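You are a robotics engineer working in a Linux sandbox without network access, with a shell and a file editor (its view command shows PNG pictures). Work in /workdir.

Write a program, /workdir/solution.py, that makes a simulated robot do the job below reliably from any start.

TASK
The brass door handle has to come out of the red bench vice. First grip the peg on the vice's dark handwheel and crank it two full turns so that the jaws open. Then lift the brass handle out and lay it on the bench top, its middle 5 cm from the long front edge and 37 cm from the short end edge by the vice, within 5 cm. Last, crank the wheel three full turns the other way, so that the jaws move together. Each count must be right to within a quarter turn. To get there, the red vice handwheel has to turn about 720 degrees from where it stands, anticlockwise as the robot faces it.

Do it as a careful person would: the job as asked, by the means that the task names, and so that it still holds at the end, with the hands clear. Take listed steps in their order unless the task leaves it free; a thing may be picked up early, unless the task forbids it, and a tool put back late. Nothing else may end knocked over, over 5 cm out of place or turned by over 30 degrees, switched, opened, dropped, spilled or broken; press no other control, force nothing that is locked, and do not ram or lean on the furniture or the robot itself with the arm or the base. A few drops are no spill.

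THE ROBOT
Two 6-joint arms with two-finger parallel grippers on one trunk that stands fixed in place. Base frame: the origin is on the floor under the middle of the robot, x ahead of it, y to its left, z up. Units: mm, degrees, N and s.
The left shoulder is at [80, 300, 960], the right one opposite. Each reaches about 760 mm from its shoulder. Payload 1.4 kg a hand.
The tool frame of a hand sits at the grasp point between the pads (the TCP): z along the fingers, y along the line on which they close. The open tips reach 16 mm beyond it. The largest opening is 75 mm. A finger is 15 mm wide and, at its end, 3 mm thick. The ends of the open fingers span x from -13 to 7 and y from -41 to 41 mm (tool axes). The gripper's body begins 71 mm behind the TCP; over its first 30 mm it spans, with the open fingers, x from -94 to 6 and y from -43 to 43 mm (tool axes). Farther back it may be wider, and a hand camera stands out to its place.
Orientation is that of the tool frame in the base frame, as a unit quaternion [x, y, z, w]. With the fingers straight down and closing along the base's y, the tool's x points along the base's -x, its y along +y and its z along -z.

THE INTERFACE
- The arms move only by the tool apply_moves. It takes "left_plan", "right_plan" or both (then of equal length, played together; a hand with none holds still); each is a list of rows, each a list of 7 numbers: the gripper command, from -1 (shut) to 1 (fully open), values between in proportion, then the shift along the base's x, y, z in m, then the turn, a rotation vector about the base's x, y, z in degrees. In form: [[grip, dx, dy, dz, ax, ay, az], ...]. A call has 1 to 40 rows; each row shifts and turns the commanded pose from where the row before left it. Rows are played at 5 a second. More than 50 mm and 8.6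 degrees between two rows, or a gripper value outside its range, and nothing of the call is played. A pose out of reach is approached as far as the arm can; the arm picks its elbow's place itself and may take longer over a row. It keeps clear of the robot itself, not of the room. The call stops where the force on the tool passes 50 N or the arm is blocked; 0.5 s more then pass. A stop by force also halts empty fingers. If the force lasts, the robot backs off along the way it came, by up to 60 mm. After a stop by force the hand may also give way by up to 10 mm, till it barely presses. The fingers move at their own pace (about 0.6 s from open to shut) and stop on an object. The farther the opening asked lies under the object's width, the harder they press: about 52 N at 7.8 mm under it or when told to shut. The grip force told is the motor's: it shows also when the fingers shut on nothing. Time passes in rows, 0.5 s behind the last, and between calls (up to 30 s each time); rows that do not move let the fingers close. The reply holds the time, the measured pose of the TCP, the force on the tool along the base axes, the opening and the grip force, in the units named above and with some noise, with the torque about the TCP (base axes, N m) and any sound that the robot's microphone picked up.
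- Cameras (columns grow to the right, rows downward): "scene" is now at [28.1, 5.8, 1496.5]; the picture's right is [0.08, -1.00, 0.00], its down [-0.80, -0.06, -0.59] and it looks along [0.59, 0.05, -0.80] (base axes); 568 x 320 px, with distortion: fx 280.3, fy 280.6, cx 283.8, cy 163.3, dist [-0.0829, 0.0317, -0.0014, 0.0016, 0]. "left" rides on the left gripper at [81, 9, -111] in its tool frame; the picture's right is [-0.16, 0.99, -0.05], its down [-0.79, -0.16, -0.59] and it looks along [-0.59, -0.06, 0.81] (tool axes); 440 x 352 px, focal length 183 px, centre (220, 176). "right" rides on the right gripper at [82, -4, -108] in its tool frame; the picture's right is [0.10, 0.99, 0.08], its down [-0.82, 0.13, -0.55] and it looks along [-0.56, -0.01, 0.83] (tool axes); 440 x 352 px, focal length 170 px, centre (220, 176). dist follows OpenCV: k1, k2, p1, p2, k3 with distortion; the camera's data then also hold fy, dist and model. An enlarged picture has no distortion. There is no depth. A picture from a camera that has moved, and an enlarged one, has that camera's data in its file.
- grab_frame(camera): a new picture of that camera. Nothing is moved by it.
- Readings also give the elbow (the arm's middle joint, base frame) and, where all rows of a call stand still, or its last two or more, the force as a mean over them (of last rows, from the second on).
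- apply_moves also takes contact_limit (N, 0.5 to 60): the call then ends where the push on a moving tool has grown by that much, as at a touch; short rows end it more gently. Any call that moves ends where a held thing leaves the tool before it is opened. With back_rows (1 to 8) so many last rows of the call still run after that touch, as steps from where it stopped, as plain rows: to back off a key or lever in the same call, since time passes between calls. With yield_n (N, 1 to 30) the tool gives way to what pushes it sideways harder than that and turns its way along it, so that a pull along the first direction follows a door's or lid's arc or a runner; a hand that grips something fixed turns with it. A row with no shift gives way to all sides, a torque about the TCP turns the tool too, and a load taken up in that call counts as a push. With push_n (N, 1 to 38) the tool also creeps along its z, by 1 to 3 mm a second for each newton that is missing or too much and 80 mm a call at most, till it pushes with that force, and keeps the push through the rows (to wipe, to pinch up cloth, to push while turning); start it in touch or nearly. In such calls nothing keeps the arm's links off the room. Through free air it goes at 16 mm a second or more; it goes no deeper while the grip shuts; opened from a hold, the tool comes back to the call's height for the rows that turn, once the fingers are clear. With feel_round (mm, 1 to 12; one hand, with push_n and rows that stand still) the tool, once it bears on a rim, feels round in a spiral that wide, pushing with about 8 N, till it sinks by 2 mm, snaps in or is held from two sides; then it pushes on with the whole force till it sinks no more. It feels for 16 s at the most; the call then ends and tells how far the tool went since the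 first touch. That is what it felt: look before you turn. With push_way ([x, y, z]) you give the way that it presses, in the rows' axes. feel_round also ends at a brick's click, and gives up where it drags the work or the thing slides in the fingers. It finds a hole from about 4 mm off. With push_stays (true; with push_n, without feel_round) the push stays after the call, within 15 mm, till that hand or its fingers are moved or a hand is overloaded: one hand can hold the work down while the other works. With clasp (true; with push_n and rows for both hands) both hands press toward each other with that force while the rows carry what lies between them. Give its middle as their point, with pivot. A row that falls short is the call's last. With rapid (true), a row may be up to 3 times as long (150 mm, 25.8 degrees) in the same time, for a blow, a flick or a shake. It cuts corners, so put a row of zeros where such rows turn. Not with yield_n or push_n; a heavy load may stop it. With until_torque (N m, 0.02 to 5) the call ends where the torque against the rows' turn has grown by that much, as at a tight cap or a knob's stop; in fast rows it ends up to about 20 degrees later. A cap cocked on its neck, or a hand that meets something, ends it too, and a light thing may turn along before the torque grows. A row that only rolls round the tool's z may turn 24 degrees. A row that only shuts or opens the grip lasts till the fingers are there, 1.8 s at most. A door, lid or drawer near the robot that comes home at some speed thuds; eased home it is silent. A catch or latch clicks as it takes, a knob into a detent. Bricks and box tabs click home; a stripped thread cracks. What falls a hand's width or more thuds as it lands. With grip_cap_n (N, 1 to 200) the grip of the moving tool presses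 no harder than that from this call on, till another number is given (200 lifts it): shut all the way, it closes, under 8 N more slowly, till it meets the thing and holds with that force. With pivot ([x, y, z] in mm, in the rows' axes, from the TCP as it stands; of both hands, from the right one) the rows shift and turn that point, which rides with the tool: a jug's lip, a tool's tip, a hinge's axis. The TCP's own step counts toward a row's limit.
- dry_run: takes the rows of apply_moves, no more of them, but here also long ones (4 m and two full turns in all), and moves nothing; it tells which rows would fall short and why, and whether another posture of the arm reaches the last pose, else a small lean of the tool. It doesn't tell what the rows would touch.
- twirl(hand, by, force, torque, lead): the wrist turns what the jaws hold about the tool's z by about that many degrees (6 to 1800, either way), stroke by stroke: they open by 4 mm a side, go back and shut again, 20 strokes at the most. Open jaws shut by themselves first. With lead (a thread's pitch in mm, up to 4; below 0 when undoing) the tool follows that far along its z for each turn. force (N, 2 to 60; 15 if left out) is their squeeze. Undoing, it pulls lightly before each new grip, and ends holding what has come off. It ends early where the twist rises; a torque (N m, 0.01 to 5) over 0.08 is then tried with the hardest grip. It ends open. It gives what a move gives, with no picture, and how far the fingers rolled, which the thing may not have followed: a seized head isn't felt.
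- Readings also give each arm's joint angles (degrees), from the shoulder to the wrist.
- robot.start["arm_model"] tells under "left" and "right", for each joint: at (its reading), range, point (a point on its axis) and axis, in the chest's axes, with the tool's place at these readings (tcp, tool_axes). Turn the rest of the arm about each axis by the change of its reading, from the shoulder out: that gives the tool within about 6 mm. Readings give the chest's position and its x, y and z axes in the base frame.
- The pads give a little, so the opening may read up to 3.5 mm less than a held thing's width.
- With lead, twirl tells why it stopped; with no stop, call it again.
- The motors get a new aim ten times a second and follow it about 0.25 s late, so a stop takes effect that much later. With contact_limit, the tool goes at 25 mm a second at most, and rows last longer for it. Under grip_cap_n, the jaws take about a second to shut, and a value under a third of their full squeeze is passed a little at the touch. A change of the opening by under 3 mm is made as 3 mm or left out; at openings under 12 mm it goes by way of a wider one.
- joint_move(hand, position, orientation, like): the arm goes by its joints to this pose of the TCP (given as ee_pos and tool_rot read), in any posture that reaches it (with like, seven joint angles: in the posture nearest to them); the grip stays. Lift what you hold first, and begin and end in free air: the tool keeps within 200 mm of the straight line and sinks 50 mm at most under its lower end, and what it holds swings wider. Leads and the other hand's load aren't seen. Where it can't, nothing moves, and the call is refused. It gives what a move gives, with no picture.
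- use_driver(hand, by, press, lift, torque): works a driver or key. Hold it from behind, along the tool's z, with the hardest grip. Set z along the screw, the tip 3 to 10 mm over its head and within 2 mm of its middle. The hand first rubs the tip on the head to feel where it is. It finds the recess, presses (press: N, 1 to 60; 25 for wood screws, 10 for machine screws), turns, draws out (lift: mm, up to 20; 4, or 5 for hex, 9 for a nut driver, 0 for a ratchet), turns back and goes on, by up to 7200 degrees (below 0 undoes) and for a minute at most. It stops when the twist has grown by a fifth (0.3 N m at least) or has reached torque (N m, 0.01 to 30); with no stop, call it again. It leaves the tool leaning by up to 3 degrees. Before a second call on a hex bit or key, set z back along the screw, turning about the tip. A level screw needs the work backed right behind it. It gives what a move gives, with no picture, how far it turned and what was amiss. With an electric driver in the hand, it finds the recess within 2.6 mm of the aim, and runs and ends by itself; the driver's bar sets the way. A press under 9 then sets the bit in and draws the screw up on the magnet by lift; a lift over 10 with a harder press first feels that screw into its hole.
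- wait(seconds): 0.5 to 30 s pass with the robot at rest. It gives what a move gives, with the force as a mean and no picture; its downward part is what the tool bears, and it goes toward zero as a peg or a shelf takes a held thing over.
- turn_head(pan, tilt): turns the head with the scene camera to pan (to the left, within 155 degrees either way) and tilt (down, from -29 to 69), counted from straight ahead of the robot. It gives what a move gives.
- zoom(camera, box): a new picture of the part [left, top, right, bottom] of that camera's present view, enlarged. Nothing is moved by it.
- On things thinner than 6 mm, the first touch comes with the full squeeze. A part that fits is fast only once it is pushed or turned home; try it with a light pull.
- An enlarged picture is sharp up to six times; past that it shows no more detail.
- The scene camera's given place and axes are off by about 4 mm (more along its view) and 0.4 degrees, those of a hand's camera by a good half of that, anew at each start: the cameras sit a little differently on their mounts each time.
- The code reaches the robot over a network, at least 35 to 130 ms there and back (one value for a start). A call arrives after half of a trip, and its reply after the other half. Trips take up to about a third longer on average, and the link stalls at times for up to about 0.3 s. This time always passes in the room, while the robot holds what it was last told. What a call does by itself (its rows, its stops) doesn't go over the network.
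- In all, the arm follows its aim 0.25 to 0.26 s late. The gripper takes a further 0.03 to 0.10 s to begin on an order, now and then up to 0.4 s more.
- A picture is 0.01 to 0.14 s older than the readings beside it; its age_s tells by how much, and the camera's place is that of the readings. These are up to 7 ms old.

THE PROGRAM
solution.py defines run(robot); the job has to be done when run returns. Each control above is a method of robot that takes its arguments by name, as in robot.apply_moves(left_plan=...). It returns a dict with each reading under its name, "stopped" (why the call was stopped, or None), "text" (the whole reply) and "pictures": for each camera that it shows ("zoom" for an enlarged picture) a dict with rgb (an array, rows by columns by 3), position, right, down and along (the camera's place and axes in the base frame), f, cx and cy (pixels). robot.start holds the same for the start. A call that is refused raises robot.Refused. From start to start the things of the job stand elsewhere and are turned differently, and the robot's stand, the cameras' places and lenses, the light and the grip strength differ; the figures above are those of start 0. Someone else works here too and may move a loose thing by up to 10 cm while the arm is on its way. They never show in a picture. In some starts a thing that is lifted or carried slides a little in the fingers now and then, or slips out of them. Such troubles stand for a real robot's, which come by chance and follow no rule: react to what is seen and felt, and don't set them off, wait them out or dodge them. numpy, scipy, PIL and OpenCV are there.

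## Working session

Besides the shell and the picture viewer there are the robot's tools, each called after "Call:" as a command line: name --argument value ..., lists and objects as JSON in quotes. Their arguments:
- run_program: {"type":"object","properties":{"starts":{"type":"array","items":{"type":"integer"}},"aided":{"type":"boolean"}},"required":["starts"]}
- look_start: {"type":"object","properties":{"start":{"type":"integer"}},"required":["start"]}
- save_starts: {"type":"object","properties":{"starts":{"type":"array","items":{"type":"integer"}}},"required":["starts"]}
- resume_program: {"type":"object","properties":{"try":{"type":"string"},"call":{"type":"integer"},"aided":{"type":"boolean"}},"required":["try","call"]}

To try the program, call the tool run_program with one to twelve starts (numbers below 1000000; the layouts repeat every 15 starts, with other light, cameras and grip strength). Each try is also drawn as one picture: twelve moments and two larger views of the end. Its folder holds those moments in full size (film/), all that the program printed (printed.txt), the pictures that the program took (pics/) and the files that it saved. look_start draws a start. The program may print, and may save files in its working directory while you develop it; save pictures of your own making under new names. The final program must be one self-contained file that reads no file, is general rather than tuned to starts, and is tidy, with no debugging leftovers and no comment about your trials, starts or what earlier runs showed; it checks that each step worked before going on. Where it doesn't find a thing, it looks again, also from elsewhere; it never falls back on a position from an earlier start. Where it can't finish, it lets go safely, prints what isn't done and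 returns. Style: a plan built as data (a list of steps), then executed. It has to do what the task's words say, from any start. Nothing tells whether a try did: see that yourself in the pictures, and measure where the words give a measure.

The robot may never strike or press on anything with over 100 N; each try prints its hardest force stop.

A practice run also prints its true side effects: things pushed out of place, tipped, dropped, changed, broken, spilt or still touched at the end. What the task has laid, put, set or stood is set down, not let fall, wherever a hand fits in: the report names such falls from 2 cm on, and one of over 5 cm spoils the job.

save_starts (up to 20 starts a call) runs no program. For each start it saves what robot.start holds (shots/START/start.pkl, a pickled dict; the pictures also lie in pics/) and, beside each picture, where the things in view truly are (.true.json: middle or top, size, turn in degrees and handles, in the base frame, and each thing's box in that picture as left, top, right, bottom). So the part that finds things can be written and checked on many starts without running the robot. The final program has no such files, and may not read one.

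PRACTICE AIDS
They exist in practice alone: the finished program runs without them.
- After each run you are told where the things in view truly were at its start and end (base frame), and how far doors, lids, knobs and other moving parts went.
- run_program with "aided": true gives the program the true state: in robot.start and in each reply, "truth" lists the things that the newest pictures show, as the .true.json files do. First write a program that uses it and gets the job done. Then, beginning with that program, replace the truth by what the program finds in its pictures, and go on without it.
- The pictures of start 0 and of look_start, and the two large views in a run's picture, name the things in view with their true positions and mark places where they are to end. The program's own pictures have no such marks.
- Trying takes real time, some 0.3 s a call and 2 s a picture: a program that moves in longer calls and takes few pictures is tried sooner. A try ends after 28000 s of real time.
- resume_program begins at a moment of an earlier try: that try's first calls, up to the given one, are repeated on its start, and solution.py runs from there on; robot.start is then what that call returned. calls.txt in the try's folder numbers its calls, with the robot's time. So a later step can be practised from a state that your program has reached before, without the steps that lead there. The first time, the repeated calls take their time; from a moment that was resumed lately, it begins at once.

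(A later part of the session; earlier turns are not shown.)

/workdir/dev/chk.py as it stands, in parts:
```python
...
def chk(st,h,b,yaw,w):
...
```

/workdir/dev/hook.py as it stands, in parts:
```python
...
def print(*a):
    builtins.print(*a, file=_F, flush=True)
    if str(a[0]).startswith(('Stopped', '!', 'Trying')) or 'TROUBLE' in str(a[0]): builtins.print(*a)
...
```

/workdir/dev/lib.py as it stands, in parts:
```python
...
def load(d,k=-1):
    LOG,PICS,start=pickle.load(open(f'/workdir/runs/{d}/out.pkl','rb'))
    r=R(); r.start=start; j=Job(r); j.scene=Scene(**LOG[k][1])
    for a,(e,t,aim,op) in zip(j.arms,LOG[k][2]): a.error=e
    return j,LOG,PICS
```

Call:
run_program --starts '[300,301,302,303,304,305,306,307,308,309,310,314]'

```text
start 300: the program ran to its end; ended at 387 s after 197 calls; force stops 0; side effects: none; picture: runs/041_start300/film.png
truly, at the start (base frame, mm): red vice handwheel middle [553.0, 79.0, 945.0], turned to 1740.0 degrees (shut 0.0, open 3600.0); brass door handle middle [659.0, 91.0, 952.0], turned 94.0 degrees; main bench top [1091.0, -810.0, 882.0], turned -86.0 degrees; red vice jaw middle [650.0, 91.0, 960.0], slid to 29.0 (shut 0.0, open 60.0); spanners drawer middle [753.0, -60.0, 747.0], slid to 0.0 (shut 0.0, open 340.0)
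truly, at the end (base frame, mm): red vice handwheel middle [559.0, 79.0, 945.0], turned to 1375.4 degrees (shut 0.0, open 3600.0); brass door handle middle [678.0, -116.0, 896.0], turned 93.0 degrees; main bench top [1091.0, -810.0, 882.0], turned -86.0 degrees
truly, parts that move: red vice handwheel turns from 0 (shut) to 3600 (open) degrees: 1740 at the start, 1375.4 to 2462.1 on the way, 1375.4 at the end; red vice jaw slides from 0 (shut) to 60 (open) mm: 29 at the start, 22.9 to 41 on the way, 22.9 at the end; spanners drawer slides from 0 (shut) to 340 (open) mm: 0 at the start, 0 to 0 on the way, 0 at the end; second skate wheel bearing slides from 0 (shut) to 7 (open) mm: 0 at the start, 0 to 0 on the way, 0 at the end; screwdrivers drawer slides from 0 (shut) to 340 (open) mm: 0 at the start, 0 to 0 on the way, 0 at the end
Done: find the vice
Done: survey the vice, the handle and the bench
Done: measure their size and distance
Done: crank the jaws open by two turns
Done: lay the handle on the bench
Done: crank the jaws together by three turns
Done: see that the handle still lies in its place

start 301: the program ran to its end; ended at 321 s after 147 calls; force stops 0; side effects: none; picture: runs/041_start301/film.png
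truly, at the start (base frame, mm): red vice handwheel middle [619.0, -22.0, 942.0], turned to 1740.0 degrees (shut 0.0, open 3600.0); brass door handle middle [695.0, -98.0, 949.0], turned 42.0 degrees; screwdrivers drawer middle [254.0, -612.0, 744.0], slid to 0.0 (shut 0.0, open 340.0); spanners drawer middle [634.0, -266.0, 744.0], slid to 0.0 (shut 0.0, open 340.0); skate wheel middle [569.0, -583.0, 891.0], turned 120.0 degrees; second skate wheel bearing middle [569.0, -583.0, 906.0], slid to 0.0 (shut 0.0, open 7.0); skate wheel middle [663.0, -508.0, 891.0], turned 36.0 degrees; skate wheel bearing middle [663.0, -508.0, 906.0], slid to 0.0 (shut 0.0, open 7.0); red vice jaw middle [689.0, -91.0, 956.0], slid to 29.0 (shut 0.0, open 60.0)
truly, at the end (base frame, mm): red vice handwheel middle [623.0, -27.0, 942.0], turned to 1382.3 degrees (shut 0.0, open 3600.0); brass door handle middle [547.0, -223.0, 896.0], turned 43.0 degrees; main bench top [254.0, -995.0, 879.0], turned -138.0 degrees; second skate wheel bearing middle [569.0, -583.0, 906.0], slid to 0.0 (shut 0.0, open 7.0); skate wheel middle [569.0, -583.0, 891.0], turned 120.0 degrees; screwdrivers drawer middle [254.0, -612.0, 744.0], slid to 0.0 (shut 0.0, open 340.0); large bicycle sprocket middle [456.0, -771.0, 886.0], turned 42.0 degrees; small bicycle sprocket middle [376.0, -817.0, 886.0], turned 42.0 degrees; skate wheel bearing middle [663.0, -508.0, 906.0], slid to 0.0 (shut 0.0, open 7.0); skate wheel middle [663.0, -508.0, 891.0], turned 36.0 degrees; rechargeable cell middle [224.0, -880.0, 890.0], turned -138.0 degrees; alkaline cell middle [245.0, -904.0, 890.0], turned -138.0 degrees
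truly, parts that move: red vice handwheel turns from 0 (shut) to 3600 (open) degrees: 1740 at the start, 1382.3 to 2457.3 on the way, 1382.3 at the end; screwdrivers drawer slides from 0 (shut) to 340 (open) mm: 0 at the start, 0 to 0 on the way, 0 at the end; spanners drawer slides from 0 (shut) to 340 (open) mm: 0 at the start, 0 to 0 on the way, 0 at the end; second skate wheel bearing slides from 0 (shut) to 7 (open) mm: 0 at the start, 0 to 0 on the way, 0 at the end; skate wheel bearing slides from 0 (shut) to 7 (open) mm: 0 at the start, 0 to 0 on the way, 0 at the end; red vice jaw slides from 0 (shut) to 60 (open) mm: 29 at the start, 23 to 41 on the way, 23 at the end
Done: find the vice
Done: survey the vice, the handle and the bench
Done: measure their size and distance
Done: crank the jaws open by two turns
Done: lay the handle on the bench
Done: crank the jaws together by three turns
Done: see that the handle still lies in its place

start 302: the program ran to its end; ended at 316 s after 150 calls; force stops 0; side effects: none; picture: runs/041_start302/film.png
truly, at the start (base frame, mm): red vice handwheel middle [648.0, 2.0, 943.0], turned to 1740.0 degrees (shut 0.0, open 3600.0); brass door handle middle [725.0, -72.0, 951.0], turned 44.0 degrees; screwdrivers drawer middle [297.0, -598.0, 746.0], slid to 0.0 (shut 0.0, open 340.0); spanners drawer middle [669.0, -241.0, 746.0], slid to 0.0 (shut 0.0, open 340.0); skate wheel middle [615.0, -544.0, 893.0], turned 33.0 degrees; second skate wheel bearing middle [615.0, -544.0, 908.0], slid to 0.0 (shut 0.0, open 7.0); skate wheel middle [697.0, -483.0, 893.0], turned 54.0 degrees; skate wheel bearing middle [697.0, -483.0, 908.0], slid to 0.0 (shut 0.0, open 7.0)
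truly, at the end (base frame, mm): red vice handwheel middle [652.0, -3.0, 944.0], turned to 1382.6 degrees (shut 0.0, open 3600.0); brass door handle middle [584.0, -212.0, 898.0], turned 44.0 degrees; main bench top [308.0, -980.0, 881.0], turned -136.0 degrees; screwdrivers drawer middle [297.0, -598.0, 746.0], slid to 0.0 (shut 0.0, open 340.0); second skate wheel bearing middle [615.0, -544.0, 908.0], slid to 0.0 (shut 0.0, open 7.0); skate wheel middle [615.0, -544.0, 893.0], turned 33.0 degrees; large bicycle sprocket middle [504.0, -751.0, 888.0], turned 44.0 degrees; small bicycle sprocket middle [425.0, -799.0, 888.0], turned 44.0 degrees; rechargeable cell middle [274.0, -866.0, 892.0], turned -136.0 degrees; skate wheel bearing middle [697.0, -483.0, 908.0], slid to 0.0 (shut 0.0, open 7.0); alkaline cell middle [296.0, -889.0, 892.0], turned -136.0 degrees; skate wheel middle [697.0, -483.0, 893.0], turned 54.0 degrees; cell tray middle [260.0, -902.0, 888.0], turned -136.0 degrees; rechargeable cell middle [224.0, -914.0, 892.0], turned -136.0 degrees
truly, parts that move: red vice handwheel turns from 0 (shut) to 3600 (open) degrees: 1740 at the start, 1382.6 to 2458.4 on the way, 1382.6 at the end; screwdrivers drawer slides from 0 (shut) to 340 (open) mm: 0 at the start, 0 to 0 on the way, 0 at the end; spanners drawer slides from 0 (shut) to 340 (open) mm: 0 at the start, 0 to 0 on the way, 0 at the end; second skate wheel bearing slides from 0 (shut) to 7 (open) mm: 0 at the start, 0 to 0 on the way, 0 at the end; skate wheel bearing slides from 0 (shut) to 7 (open) mm: 0 at the start, 0 to 0 on the way, 0 at the end; red vice jaw slides from 0 (shut) to 60 (open) mm: 29 at the start, 23 to 41 on the way, 23 at the end
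Done: find the vice
Done: survey the vice, the handle and the bench
Done: measure their size and distance
Done: crank the jaws open by two turns
Done: lay the handle on the bench
Done: crank the jaws together by three turns
Done: see that the handle still lies in its place

start 303: the program ran to its end; ended at 301 s after 150 calls; force stops 0; side effects: none; picture: runs/041_start303/film.png
truly, at the start (base frame, mm): red vice handwheel middle [597.0, 74.0, 962.0], turned to 1740.0 degrees (shut 0.0, open 3600.0); brass door handle middle [684.0, 6.0, 970.0], turned 49.0 degrees; main bench top [350.0, -957.0, 899.0], turned -131.0 degrees; screwdrivers drawer middle [301.0, -569.0, 761.0], slid to 0.0 (shut 0.0, open 347.0); spanners drawer middle [643.0, -170.0, 761.0], slid to 0.0 (shut 0.0, open 347.0); red vice jaw middle [676.0, 13.0, 977.0], slid to 29.6 (shut 0.0, open 61.0); skate wheel middle [629.0, -502.0, 911.0], turned 114.0 degrees; second skate wheel bearing middle [629.0, -502.0, 926.0], slid to 0.0 (shut 0.0, open 7.0)
truly, at the end (base frame, mm): red vice handwheel middle [602.0, 70.0, 962.0], turned to 1377.9 degrees (shut 0.0, open 3600.0); brass door handle middle [539.0, -133.0, 916.0], turned 52.0 degrees; main bench top [350.0, -957.0, 899.0], turned -131.0 degrees; screwdrivers drawer middle [301.0, -569.0, 761.0], slid to 0.0 (shut 0.0, open 347.0); large bicycle sprocket middle [526.0, -705.0, 906.0], turned 49.0 degrees; second skate wheel bearing middle [629.0, -502.0, 926.0], slid to 0.0 (shut 0.0, open 7.0); small bicycle sprocket middle [451.0, -761.0, 906.0], turned 49.0 degrees; skate wheel middle [629.0, -502.0, 911.0], turned 114.0 degrees; rechargeable cell middle [304.0, -844.0, 910.0], turned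 -131.0 degrees; alkaline cell middle [329.0, -865.0, 910.0], turned -131.0 degrees; skate wheel bearing middle [710.0, -430.0, 926.0], slid to 0.0 (shut 0.0, open 7.0); skate wheel middle [710.0, -430.0, 911.0], turned 104.0 degrees; cell tray middle [293.0, -882.0, 906.0], turned -131.0 degrees; rechargeable cell middle [258.0, -898.0, 910.0], turned -131.0 degrees
truly, parts that move: red vice handwheel turns from 0 (shut) to 3600 (open) degrees: 1740 at the start, 1377.9 to 2456.4 on the way, 1377.9 at the end; screwdrivers drawer slides from 0 (shut) to 347 (open) mm: 0 at the start, 0 to 0 on the way, 0 at the end; spanners drawer slides from 0 (shut) to 347 (open) mm: 0 at the start, 0 to 0 on the way, 0 at the end; red vice jaw slides from 0 (shut) to 61 (open) mm: 29.6 at the start, 23.4 to 41.8 on the way, 23.4 at the end; second skate wheel bearing slides from 0 (shut) to 7 (open) mm: 0 at the start, 0 to 0 on the way, 0 at the end; skate wheel bearing slides from 0 (shut) to 7 (open) mm: 0 at the start, 0 to 0 on the way, 0 at the end
Done: find the vice
Done: survey the vice, the handle and the bench
Done: measure their size and distance
Done: crank the jaws open by two turns
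Done: lay the handle on the bench
Done: crank the jaws together by three turns
Done: see that the handle still lies in its place

start 304: the program ran to its end; ended at 376 s after 199 calls; force stops 0; side effects: none; picture: runs/041_start304/film.png
truly, at the start (base frame, mm): red vice handwheel middle [649.0, 16.0, 966.0], turned to 1740.0 degrees (shut 0.0, open 3600.0); brass door handle middle [729.0, -60.0, 973.0], turned 44.0 degrees; screwdrivers drawer middle [295.0, -595.0, 765.0], slid to 0.0 (shut 0.0, open 346.0); spanners drawer middle [672.0, -231.0, 765.0], slid to 0.0 (shut 0.0, open 346.0)
truly, at the end (base frame, mm): red vice handwheel middle [653.0, 11.0, 966.0], turned to 1378.5 degrees (shut 0.0, open 3600.0); brass door handle middle [575.0, -189.0, 919.0], turned 44.0 degrees; screwdrivers drawer middle [295.0, -595.0, 765.0], slid to 0.0 (shut 0.0, open 346.0); second skate wheel bearing middle [629.0, -552.0, 930.0], slid to 0.0 (shut 0.0, open 7.0); skate wheel middle [629.0, -552.0, 914.0], turned 63.0 degrees; large bicycle sprocket middle [505.0, -751.0, 910.0], turned 44.0 degrees; small bicycle sprocket middle [425.0, -800.0, 910.0], turned 44.0 degrees; skate wheel bearing middle [711.0, -476.0, 930.0], slid to 0.0 (shut 0.0, open 7.0); skate wheel middle [711.0, -476.0, 914.0], turned 96.0 degrees; alkaline cell middle [295.0, -892.0, 913.0], turned -136.0 degrees; cell tray middle [258.0, -905.0, 909.0], turned -136.0 degrees
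truly, parts that move: red vice handwheel turns from 0 (shut) to 3600 (open) degrees: 1740 at the start, 1378.5 to 2454.5 on the way, 1378.5 at the end; screwdrivers drawer slides from 0 (shut) to 346 (open) mm: 0 at the start, 0 to 0 on the way, 0 at the end; spanners drawer slides from 0 (shut) to 346 (open) mm: 0 at the start, 0 to 0 on the way, 0 at the end; second skate wheel bearing slides from 0 (shut) to 7 (open) mm: 0 at the start, 0 to 0 on the way, 0 at the end; skate wheel bearing slides from 0 (shut) to 7 (open) mm: 0 at the start, 0 to 0 on the way, 0 at the end; red vice jaw slides from 0 (shut) to 61 (open) mm: 29.5 at the start, 23.4 to 41.6 on the way, 23.4 at the end
Done: find the vice
Done: survey the vice, the handle and the bench
Done: measure their size and distance
Done: crank the jaws open by two turns
Trying again: the handle slipped out of the fingers
Done: lay the handle on the bench
Done: crank the jaws together by three turns
Done: see that the handle still lies in its place

start 305: the program ran to its end; ended at 430 s after 221 calls; force stops 0; side effects: none; picture: runs/041_start305/film.png
truly, at the start (base frame, mm): red vice handwheel middle [563.0, 124.0, 954.0], turned to 1740.0 degrees (shut 0.0, open 3600.0); brass door handle middle [673.0, 118.0, 961.0], turned 84.0 degrees; main bench top [943.0, -864.0, 890.0], turned -96.0 degrees; red vice jaw middle [663.0, 119.0, 969.0], slid to 29.6 (shut 0.0, open 61.0); screwdrivers drawer middle [683.0, -573.0, 752.0], slid to 0.0 (shut 0.0, open 347.0); spanners drawer middle [739.0, -51.0, 752.0], slid to 0.0 (shut 0.0, open 347.0)
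truly, at the end (base frame, mm): red vice handwheel middle [569.0, 125.0, 956.0], turned to 1403.7 degrees (shut 0.0, open 3600.0); brass door handle middle [636.0, -79.0, 907.0], turned 89.0 degrees; main bench top [943.0, -864.0, 890.0], turned -96.0 degrees
truly, parts that move: red vice handwheel turns from 0 (shut) to 3600 (open) degrees: 1740 at the start, 1403.7 to 2459.7 on the way, 1403.7 at the end; red vice jaw slides from 0 (shut) to 61 (open) mm: 29.6 at the start, 23.8 to 41.8 on the way, 23.8 at the end; screwdrivers drawer slides from 0 (shut) to 347 (open) mm: 0 at the start, 0 to 0 on the way, 0 at the end; spanners drawer slides from 0 (shut) to 347 (open) mm: 0 at the start, 0 to 0 on the way, 0 at the end; skate wheel bearing slides from 0 (shut) to 7 (open) mm: 0 at the start, 0 to 0 on the way, 0 at the end; second skate wheel bearing slides from 0 (shut) to 7 (open) mm: 0 at the start, 0 to 0 on the way, 0 at the end
Done: find the vice
Done: survey the vice, the handle and the bench
Done: measure their size and distance
Done: crank the jaws open by two turns
Done: lay the handle on the bench
Done: crank the jaws together by three turns
Done: see that the handle still lies in its place

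start 306: the program ran to its end; ended at 323 s after 154 calls; force stops 0; side effects: none; picture: runs/041_start306/film.png
truly, at the start (base frame, mm): red vice handwheel middle [644.0, 3.0, 947.0], turned to 1740.0 degrees (shut 0.0, open 3600.0); brass door handle middle [719.0, -75.0, 954.0], turned 42.0 degrees; screwdrivers drawer middle [270.0, -582.0, 749.0], slid to 0.0 (shut 0.0, open 340.0); spanners drawer middle [655.0, -241.0, 749.0], slid to 0.0 (shut 0.0, open 340.0); skate wheel middle [585.0, -554.0, 896.0], turned 13.0 degrees; second skate wheel bearing middle [585.0, -554.0, 911.0], slid to 0.0 (shut 0.0, open 7.0); skate wheel middle [670.0, -485.0, 896.0], turned 85.0 degrees; skate wheel bearing middle [670.0, -485.0, 911.0], slid to 0.0 (shut 0.0, open 7.0)
truly, at the end (base frame, mm): red vice handwheel middle [647.0, -2.0, 947.0], turned to 1378.5 degrees (shut 0.0, open 3600.0); brass door handle middle [559.0, -201.0, 901.0], turned 43.0 degrees; main bench top [265.0, -965.0, 884.0], turned -138.0 degrees; second skate wheel bearing middle [585.0, -554.0, 911.0], slid to 0.0 (shut 0.0, open 7.0); skate wheel middle [585.0, -554.0, 896.0], turned 13.0 degrees; screwdrivers drawer middle [270.0, -582.0, 749.0], slid to 0.0 (shut 0.0, open 340.0); large bicycle sprocket middle [469.0, -744.0, 891.0], turned 42.0 degrees; small bicycle sprocket middle [389.0, -788.0, 891.0], turned 42.0 degrees; skate wheel bearing middle [670.0, -485.0, 911.0], slid to 0.0 (shut 0.0, open 7.0); skate wheel middle [670.0, -485.0, 896.0], turned 85.0 degrees; rechargeable cell middle [236.0, -849.0, 895.0], turned -138.0 degrees; alkaline cell middle [257.0, -873.0, 895.0], turned -138.0 degrees; cell tray middle [220.0, -884.0,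 891.0], turned -138.0 degrees; oak batten middle [739.0, -418.0, 919.0], turned 170.0 degrees
truly, parts that move: red vice handwheel turns from 0 (shut) to 3600 (open) degrees: 1740 at the start, 1378.5 to 2458.4 on the way, 1378.5 at the end; screwdrivers drawer slides from 0 (shut) to 340 (open) mm: 0 at the start, 0 to 0 on the way, 0 at the end; spanners drawer slides from 0 (shut) to 340 (open) mm: 0 at the start, 0 to 0 on the way, 0 at the end; second skate wheel bearing slides from 0 (shut) to 7 (open) mm: 0 at the start, 0 to 0 on the way, 0 at the end; skate wheel bearing slides from 0 (shut) to 7 (open) mm: 0 at the start, 0 to 0 on the way, 0 at the end; red vice jaw slides from 0 (shut) to 60 (open) mm: 29 at the start, 23 to 41 on the way, 23 at the end
Done: find the vice
Done: survey the vice, the handle and the bench
Done: measure their size and distance
Done: crank the jaws open by two turns
Done: lay the handle on the bench
Done: crank the jaws together by three turns
Done: see that the handle still lies in its place

start 307: the program ran to its end; ended at 306 s after 151 calls; force stops 0; side effects: none; picture: runs/041_start307/film.png
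truly, at the start (base frame, mm): red vice handwheel middle [625.0, 58.0, 953.0], turned to 1740.0 degrees (shut 0.0, open 3600.0); brass door handle middle [711.0, -5.0, 960.0], turned 52.0 degrees; screwdrivers drawer middle [357.0, -583.0, 755.0], slid to 0.0 (shut 0.0, open 340.0); spanners drawer middle [678.0, -180.0, 755.0], slid to 0.0 (shut 0.0, open 340.0); skate wheel middle [663.0, -505.0, 902.0], turned 57.0 degrees; second skate wheel bearing middle [663.0, -505.0, 917.0], slid to 0.0 (shut 0.0, open 7.0); red vice jaw middle [704.0, 1.0, 967.0], slid to 29.0 (shut 0.0, open 60.0); skate wheel middle [735.0, -432.0, 902.0], turned 0.0 degrees
truly, at the end (base frame, mm): red vice handwheel middle [629.0, 54.0, 953.0], turned to 1381.3 degrees (shut 0.0, open 3600.0); brass door handle middle [572.0, -155.0, 907.0], turned 53.0 degrees; main bench top [419.0, -961.0, 890.0], turned -129.0 degrees; screwdrivers drawer middle [357.0, -583.0, 755.0], slid to 0.0 (shut 0.0, open 340.0); skate wheel middle [663.0, -505.0, 902.0], turned 57.0 degrees; small bicycle sprocket middle [511.0, -765.0, 897.0], turned 51.0 degrees; large bicycle sprocket middle [582.0, -707.0, 897.0], turned 51.0 degrees; rechargeable cell middle [370.0, -852.0, 901.0], turned -129.0 degrees; alkaline cell middle [395.0, -871.0, 901.0], turned -129.0 degrees; skate wheel bearing middle [735.0, -432.0, 917.0], slid to 0.0 (shut 0.0, open 7.0); skate wheel middle [735.0, -432.0, 902.0], turned 0.0 degrees; cell tray middle [361.0, -889.0, 897.0], turned -129.0 degrees
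truly, parts that move: red vice handwheel turns from 0 (shut) to 3600 (open) degrees: 1740 at the start, 1381.3 to 2459.5 on the way, 1381.3 at the end; screwdrivers drawer slides from 0 (shut) to 340 (open) mm: 0 at the start, 0 to 0 on the way, 0 at the end; spanners drawer slides from 0 (shut) to 340 (open) mm: 0 at the start, 0 to 0 on the way, 0 at the end; second skate wheel bearing slides from 0 (shut) to 7 (open) mm: 0 at the start, 0 to 0 on the way, 0 at the end; red vice jaw slides from 0 (shut) to 60 (open) mm: 29 at the start, 23 to 41 on the way, 23 at the end; skate wheel bearing slides from 0 (shut) to 7 (open) mm: 0 at the start, 0 to 0 on the way, 0 at the end
Done: find the vice
Done: survey the vice, the handle and the bench
Done: measure their size and distance
Done: crank the jaws open by two turns
Done: lay the handle on the bench
Done: crank the jaws together by three turns
Done: see that the handle still lies in its place

start 308: the program ran to its end; ended at 317 s after 153 calls; force stops 0; side effects: none; picture: runs/041_start308/film.png
truly, at the start (base frame, mm): red vice handwheel middle [645.0, -11.0, 966.0], turned to 1740.0 degrees (shut 0.0, open 3600.0); brass door handle middle [723.0, -89.0, 974.0], turned 42.0 degrees; spanners drawer middle [659.0, -258.0, 765.0], slid to -0.0 (shut 0.0, open 346.0); screwdrivers drawer middle [270.0, -610.0, 765.0], slid to 0.0 (shut 0.0, open 346.0)
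truly, at the end (base frame, mm): red vice handwheel middle [649.0, -15.0, 966.0], turned to 1381.0 degrees (shut 0.0, open 3600.0); brass door handle middle [568.0, -210.0, 920.0], turned 45.0 degrees; main bench top [270.0, -1000.0, 903.0], turned -138.0 degrees; screwdrivers drawer middle [270.0, -610.0, 765.0], slid to 0.0 (shut 0.0, open 346.0); second skate wheel bearing middle [607.0, -584.0, 930.0], slid to 0.0 (shut 0.0, open 7.0); skate wheel middle [607.0, -584.0, 915.0], turned 92.0 degrees; large bicycle sprocket middle [476.0, -772.0, 910.0], turned 42.0 degrees; small bicycle sprocket middle [394.0, -819.0, 910.0], turned 42.0 degrees; skate wheel bearing middle [673.0, -510.0, 930.0], slid to 0.0 (shut 0.0, open 7.0); skate wheel middle [673.0, -510.0, 915.0], turned 9.0 degrees; rechargeable cell middle [239.0, -882.0, 914.0], turned -138.0 degrees; alkaline cell middle [261.0, -907.0, 914.0], turned -138.0 degrees
truly, parts that move: red vice handwheel turns from 0 (shut) to 3600 (open) degrees: 1740 at the start, 1381 to 2458.1 on the way, 1381 at the end; spanners drawer slides from 0 (shut) to 346 (open) mm: -0 at the start, -0 to -0 on the way, -0 at the end; screwdrivers drawer slides from 0 (shut) to 346 (open) mm: 0 at the start, 0 to 0 on the way, 0 at the end; second skate wheel bearing slides from 0 (shut) to 7 (open) mm: 0 at the start, 0 to 0 on the way, 0 at the end; skate wheel bearing slides from 0 (shut) to 7 (open) mm: 0 at the start, 0 to 0 on the way, 0 at the end; red vice jaw slides from 0 (shut) to 61 (open) mm: 29.5 at the start, 23.4 to 41.7 on the way, 23.4 at the end
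Done: find the vice
Done: survey the vice, the handle and the bench
Done: measure their size and distance
Done: crank the jaws open by two turns
Done: lay the handle on the bench
Done: crank the jaws together by three turns
Done: see that the handle still lies in its place

start 309: the program ran to its end; ended at 314 s after 152 calls; force stops 0; side effects: none; picture: runs/041_start309/film.png
truly, at the start (base frame, mm): red vice handwheel middle [612.0, 22.0, 958.0], turned to 1740.0 degrees (shut 0.0, open 3600.0); brass door handle middle [696.0, -50.0, 966.0], turned 47.0 degrees; spanners drawer middle [646.0, -225.0, 756.0], slid to 0.0 (shut 0.0, open 347.0); screwdrivers drawer middle [285.0, -607.0, 756.0], slid to 0.0 (shut 0.0, open 347.0); skate wheel middle [607.0, -541.0, 906.0], turned 14.0 degrees; second skate wheel bearing middle [607.0, -541.0, 922.0], slid to 0.0 (shut 0.0, open 7.0); skate wheel middle [689.0, -466.0, 906.0], turned 92.0 degrees; skate wheel bearing middle [689.0, -466.0, 922.0], slid to 0.0 (shut 0.0, open 7.0); red vice jaw middle [688.0, -43.0, 973.0], slid to 29.6 (shut 0.0, open 61.0)
truly, at the end (base frame, mm): red vice handwheel middle [617.0, 18.0, 958.0], turned to 1382.7 degrees (shut 0.0, open 3600.0); brass door handle middle [542.0, -178.0, 912.0], turned 50.0 degrees; main bench top [315.0, -997.0, 894.0], turned -133.0 degrees; second skate wheel bearing middle [607.0, -541.0, 922.0], slid to 0.0 (shut 0.0, open 7.0); skate wheel middle [607.0, -541.0, 906.0], turned 14.0 degrees; screwdrivers drawer middle [285.0, -607.0, 756.0], slid to 0.0 (shut 0.0, open 347.0); large bicycle sprocket middle [503.0, -753.0, 902.0], turned 47.0 degrees; small bicycle sprocket middle [425.0, -806.0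, 902.0], turned 47.0 degrees; skate wheel bearing middle [689.0, -466.0, 922.0], slid to 0.0 (shut 0.0, open 7.0); skate wheel middle [689.0, -466.0, 906.0], turned 92.0 degrees; rechargeable cell middle [275.0, -882.0, 905.0], turned -133.0 degrees
truly, parts that move: red vice handwheel turns from 0 (shut) to 3600 (open) degrees: 1740 at the start, 1382.7 to 2458.1 on the way, 1382.7 at the end; spanners drawer slides from 0 (shut) to 347 (open) mm: 0 at the start, 0 to 0 on the way, 0 at the end; screwdrivers drawer slides from 0 (shut) to 347 (open) mm: 0 at the start, 0 to 0 on the way, 0 at the end; second skate wheel bearing slides from 0 (shut) to 7 (open) mm: 0 at the start, 0 to 0 on the way, 0 at the end; skate wheel bearing slides from 0 (shut) to 7 (open) mm: 0 at the start, 0 to 0 on the way, 0 at the end; red vice jaw slides from 0 (shut) to 61 (open) mm: 29.6 at the start, 23.5 to 41.8 on the way, 23.5 at the end
Done: find the vice
Done: survey the vice, the handle and the bench
Done: measure their size and distance
Done: crank the jaws open by two turns
Done: lay the handle on the bench
Done: crank the jaws together by three turns
Done: see that the handle still lies in its place

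start 310: the program ran to its end; ended at 374 s after 182 calls; force stops 0; side effects: none; picture: runs/041_start310/film.png
truly, at the start (base frame, mm): red vice handwheel middle [565.0, 71.0, 955.0], turned to 1740.0 degrees (shut 0.0, open 3600.0); brass door handle middle [676.0, 71.0, 962.0], turned 87.0 degrees; main bench top [1003.0, -895.0, 891.0], turned -93.0 degrees; red vice jaw middle [665.0, 71.0, 969.0], slid to 29.6 (shut 0.0, open 61.0); spanners drawer middle [751.0, -94.0, 753.0], slid to 0.0 (shut 0.0, open 347.0)
truly, at the end (base frame, mm): red vice handwheel middle [571.0, 72.0, 956.0], turned to 1392.7 degrees (shut 0.0, open 3600.0); brass door handle middle [655.0, -128.0, 908.0], turned 91.0 degrees; main bench top [1003.0, -895.0, 891.0], turned -93.0 degrees
truly, parts that move: red vice handwheel turns from 0 (shut) to 3600 (open) degrees: 1740 at the start, 1392.7 to 2456.4 on the way, 1392.7 at the end; red vice jaw slides from 0 (shut) to 61 (open) mm: 29.6 at the start, 23.7 to 41.8 on the way, 23.7 at the end; spanners drawer slides from 0 (shut) to 347 (open) mm: 0 at the start, 0 to 0 on the way, 0 at the end; screwdrivers drawer slides from 0 (shut) to 347 (open) mm: 0 at the start, 0 to 0 on the way, 0 at the end
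Done: find the vice
Done: survey the vice, the handle and the bench
Done: measure their size and distance
Done: crank the jaws open by two turns
Done: lay the handle on the bench
Done: crank the jaws together by three turns
Done: see that the handle still lies in its place

start 314: the program ran to its end; ended at 400 s after 209 calls; force stops 0; side effects: none; picture: runs/041_start314/film.png
truly, at the start (base frame, mm): red vice handwheel middle [377.0, 510.0, 934.0], turned to 1740.7 degrees (shut 0.0, open 3600.0); brass door handle middle [485.0, 512.0, 941.0], turned 89.0 degrees; red vice jaw middle [474.0, 513.0, 948.0], slid to 29.0 (shut 0.0, open 60.0); screwdrivers drawer middle [550.0, -162.0, 736.0], slid to 0.0 (shut 0.0, open 340.0); rechargeable cell middle [723.0, -368.0, 882.0], turned -91.0 degrees; cell tray middle [738.0, -404.0, 878.0], turned -91.0 degrees
truly, at the end (base frame, mm): red vice handwheel middle [383.0, 510.0, 934.0], turned to 1379.7 degrees (shut 0.0, open 3600.0); brass door handle middle [475.0, 313.0, 888.0], turned 90.0 degrees; main bench top [828.0, -426.0, 871.0], turned -91.0 degrees; red vice jaw middle [480.0, 513.0, 948.0], slid to 23.0 (shut 0.0, open 60.0); tapes drawer middle [538.0, -677.0, 736.0], slid to 0.0 (shut 0.0, open 340.0); rechargeable cell middle [721.0, -438.0, 882.0], turned -91.0 degrees; screwdriver bit middle [671.0, -762.0, 1081.0], turned to -0.0 degrees (shut 0.0, open 360.0); rechargeable cell middle [723.0, -368.0, 882.0], turned -91.0 degrees
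truly, parts that move: red vice handwheel turns from 0 (shut) to 3600 (open) degrees: 1740.7 at the start, 1379.7 to 2448.7 on the way, 1379.7 at the end; red vice jaw slides from 0 (shut) to 60 (open) mm: 29 at the start, 23 to 40.8 on the way, 23 at the end; screwdrivers drawer slides from 0 (shut) to 340 (open) mm: 0 at the start, 0 to 0 on the way, 0 at the end; tapes drawer slides from 0 (shut) to 340 (open) mm: 0 at the start, 0 to 0 on the way, 0 at the end; cell tester slide slides from 0 (shut) to 9 (open) mm: -0 at the start, -0 to -0 on the way, -0 at the end; spanners drawer slides from 0 (shut) to 340 (open) mm: 0 at the start, 0 to 0 on the way, 0 at the end; skate wheel bearing slides from 0 (shut) to 7 (open) mm: 0 at the start, 0 to 0 on the way, 0 at the end; second skate wheel bearing slides from 0 (shut) to 7 (open) mm: 0 at the start, 0 to 0 on the way, 0 at the end
Done: find the vice
Done: survey the vice, the handle and the bench
Done: measure their size and distance
Done: crank the jaws open by two turns
Done: lay the handle on the bench
Done: crank the jaws together by three turns
Done: see that the handle still lies in its place
```

```bash
cd /workdir/dev && grep -rl "main bench" ../shots/*/pics/*.true.json | head -50 | while read f; do python3 - "$f" <<'E'
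import json,sys,re
f=sys.argv[1]; st=int(re.search(r'shots/(\d+)',f).group(1))
d=json.load(open(f))
items=d if isinstance(d,list) else d.get('things',d)
for it in items:
    if 'main bench' in json.dumps(it): print(st, st%15, json.dumps(it)[:200])
E
done | sort -k2,2n -u
```

```text
0 0 {"name": "main bench", "top": [1091.0, -810.0, 882.0], "size": [2180.0, 840.0], "yaw": -86.0}
106 1 {"name": "main bench", "top": [254.0, -995.0, 879.0], "size": [2180.0, 840.0], "yaw": -138.0}
17 2 {"name": "main bench", "top": [308.0, -980.0, 881.0], "size": [2180.0, 840.0], "yaw": -136.0}
3 3 {"name": "main bench", "top": [350.0, -957.0, 899.0], "size": [2224.0, 857.0], "yaw": -131.0}
19 4 {"name": "main bench", "top": [307.0, -985.0, 902.0], "size": [2218.0, 855.0], "yaw": -136.0}
5 5 {"name": "main bench", "top": [943.0, -864.0, 890.0], "size": [2222.0, 856.0], "yaw": -96.0}
112 7 {"name": "main bench", "top": [419.0, -961.0, 890.0], "size": [2180.0, 840.0], "yaw": -129.0}
113 8 {"name": "main bench", "top": [270.0, -1000.0, 903.0], "size": [2219.0, 855.0], "yaw": -138.0}
10 10 {"name": "main bench", "top": [1003.0, -895.0, 891.0], "size": [2226.0, 858.0], "yaw": -93.0}
12 12 {"name": "main bench", "top": [178.0, -1025.0, 876.0], "size": [2180.0, 840.0], "yaw": -142.0}
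13 13 {"name": "main bench", "top": [191.0, -991.0, 872.0], "size": [2180.0, 840.0], "yaw": -141.0}
```

View /workdir/runs/041_start304/film.png

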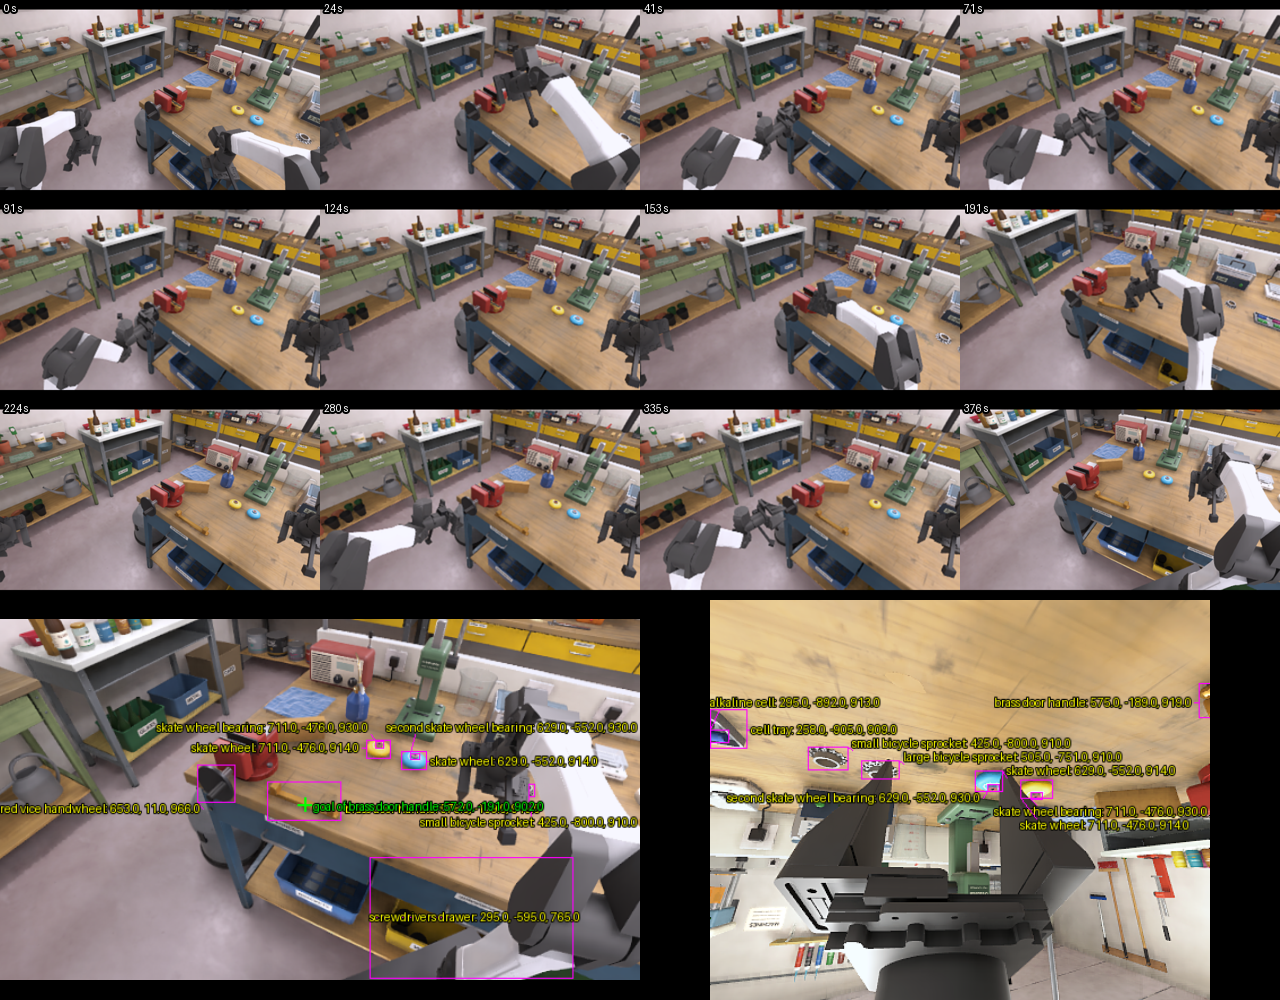

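```bash
cd /workdir/dev && python3 - <<'E'
from chk import chk
chk(300,(678,-116,896),(1091,-810,882),-86,(1740,2462.1,1375.4))
chk(301,(547,-223,896),(254,-995,879),-138,(1740,2457.3,1382.3))
chk(302,(584,-212,898),(308,-980,881),-136,(1740,2458.4,1382.6))
chk(303,(539,-133,916),(350,-957,899),-131,(1740,2456.4,1377.9))
chk(304,(575,-189,919),(307,-985,902),-136,(1740,2454.5,1378.5))
chk(305,(636,-79,907),(943,-864,890),-96,(1740,2459.7,1403.7))
chk(306,(559,-201,901),(265,-965,884),-138,(1740,2458.4,1378.5))
chk(307,(572,-155,907),(419,-961,890),-129,(1740,2459.5,1381.3))
chk(308,(568,-210,920),(270,-1000,903),-138,(1740,2458.1,1381))
chk(309,(542,-178,912),(315,-997,894),-133,(1740,2458.1,1382.7))
chk(310,(655,-128,908),(1003,-895,891),-93,(1740,2456.4,1392.7))
chk(314,(475,313,888),(828,-426,871),-91,(1740.7,2448.7,1379.7))
E
cat ../runs/041_start304/printed.txt; grep -n -i -E "thud|sound" ../runs/041_start304/calls.txt | head; ls ../runs/041_start304/ ../runs/041_start304/pics | head -60
```

```text
300 end 369 front 56 off 7 (worst with yaw rounding 13) dz 14 open err 2 close err 7
301 end 356 front 42 off 16 (worst with yaw rounding 18) dz 17 open err -3 close err -5
302 end 358 front 59 off 15 (worst with yaw rounding 22) dz 17 open err -2 close err -4
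303 end 366 front 31 off 20 (worst with yaw rounding 26) dz 17 open err -4 close err -2
304 end 363 front 41 off 11 (worst with yaw rounding 16) dz 17 open err -6 close err -4
305 end 362 front 41 off 12 (worst with yaw rounding 16) dz 17 open err -0 close err -24
306 end 360 front 49 off 10 (worst with yaw rounding 14) dz 17 open err -2 close err -0
307 end 367 front 32 off 19 (worst with yaw rounding 25) dz 17 open err -0 close err -2
308 end 359 front 40 off 15 (worst with yaw rounding 18) dz 17 open err -2 close err -3
309 end 359 front 36 off 17 (worst with yaw rounding 21) dz 18 open err -2 close err -5
310 end 365 front 41 off 10 (worst with yaw rounding 15) dz 17 open err -4 close err -16
314 end 357 front 54 off 13 (worst with yaw rounding 19) dz 17 open err -12 close err -11
Done: find the vice
Done: survey the vice, the handle and the bench
Done: measure their size and distance
Done: crank the jaws open by two turns
Trying again: the handle slipped out of the fingers
Done: lay the handle on the bench
Done: crank the jaws together by three turns
Done: see that the handle still lies in its place
../runs/041_start304/:
calls.txt
film
film.png
pics
printed.txt
solution.py

../runs/041_start304/pics:
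000_left.json
000_left.png
000_right.json
000_right.png
000_scene.json
000_scene.png
001_zoom.json
001_zoom.png
005_zoom.json
005_zoom.png
006_zoom.json
006_zoom.png
010_zoom.json
010_zoom.png
016_zoom.json
016_zoom.png
019_zoom.json
019_zoom.png
023_zoom.json
023_zoom.png
043_zoom.json
043_zoom.png
047_zoom.json
047_zoom.png
071_zoom.json
071_zoom.png
072_zoom.json
072_zoom.png
076_zoom.json
076_zoom.png
114_scene.json
114_scene.png
115_zoom.json
115_zoom.png
116_zoom.json
116_zoom.png
120_zoom.json
120_zoom.png
145_zoom.json
145_zoom.png
147_scene.json
147_scene.png
148_zoom.json
148_zoom.png
151_zoom.json
151_zoom.png
176_zoom.json
176_zoom.png
180_zoom.json
180_zoom.png
205_zoom.json
```

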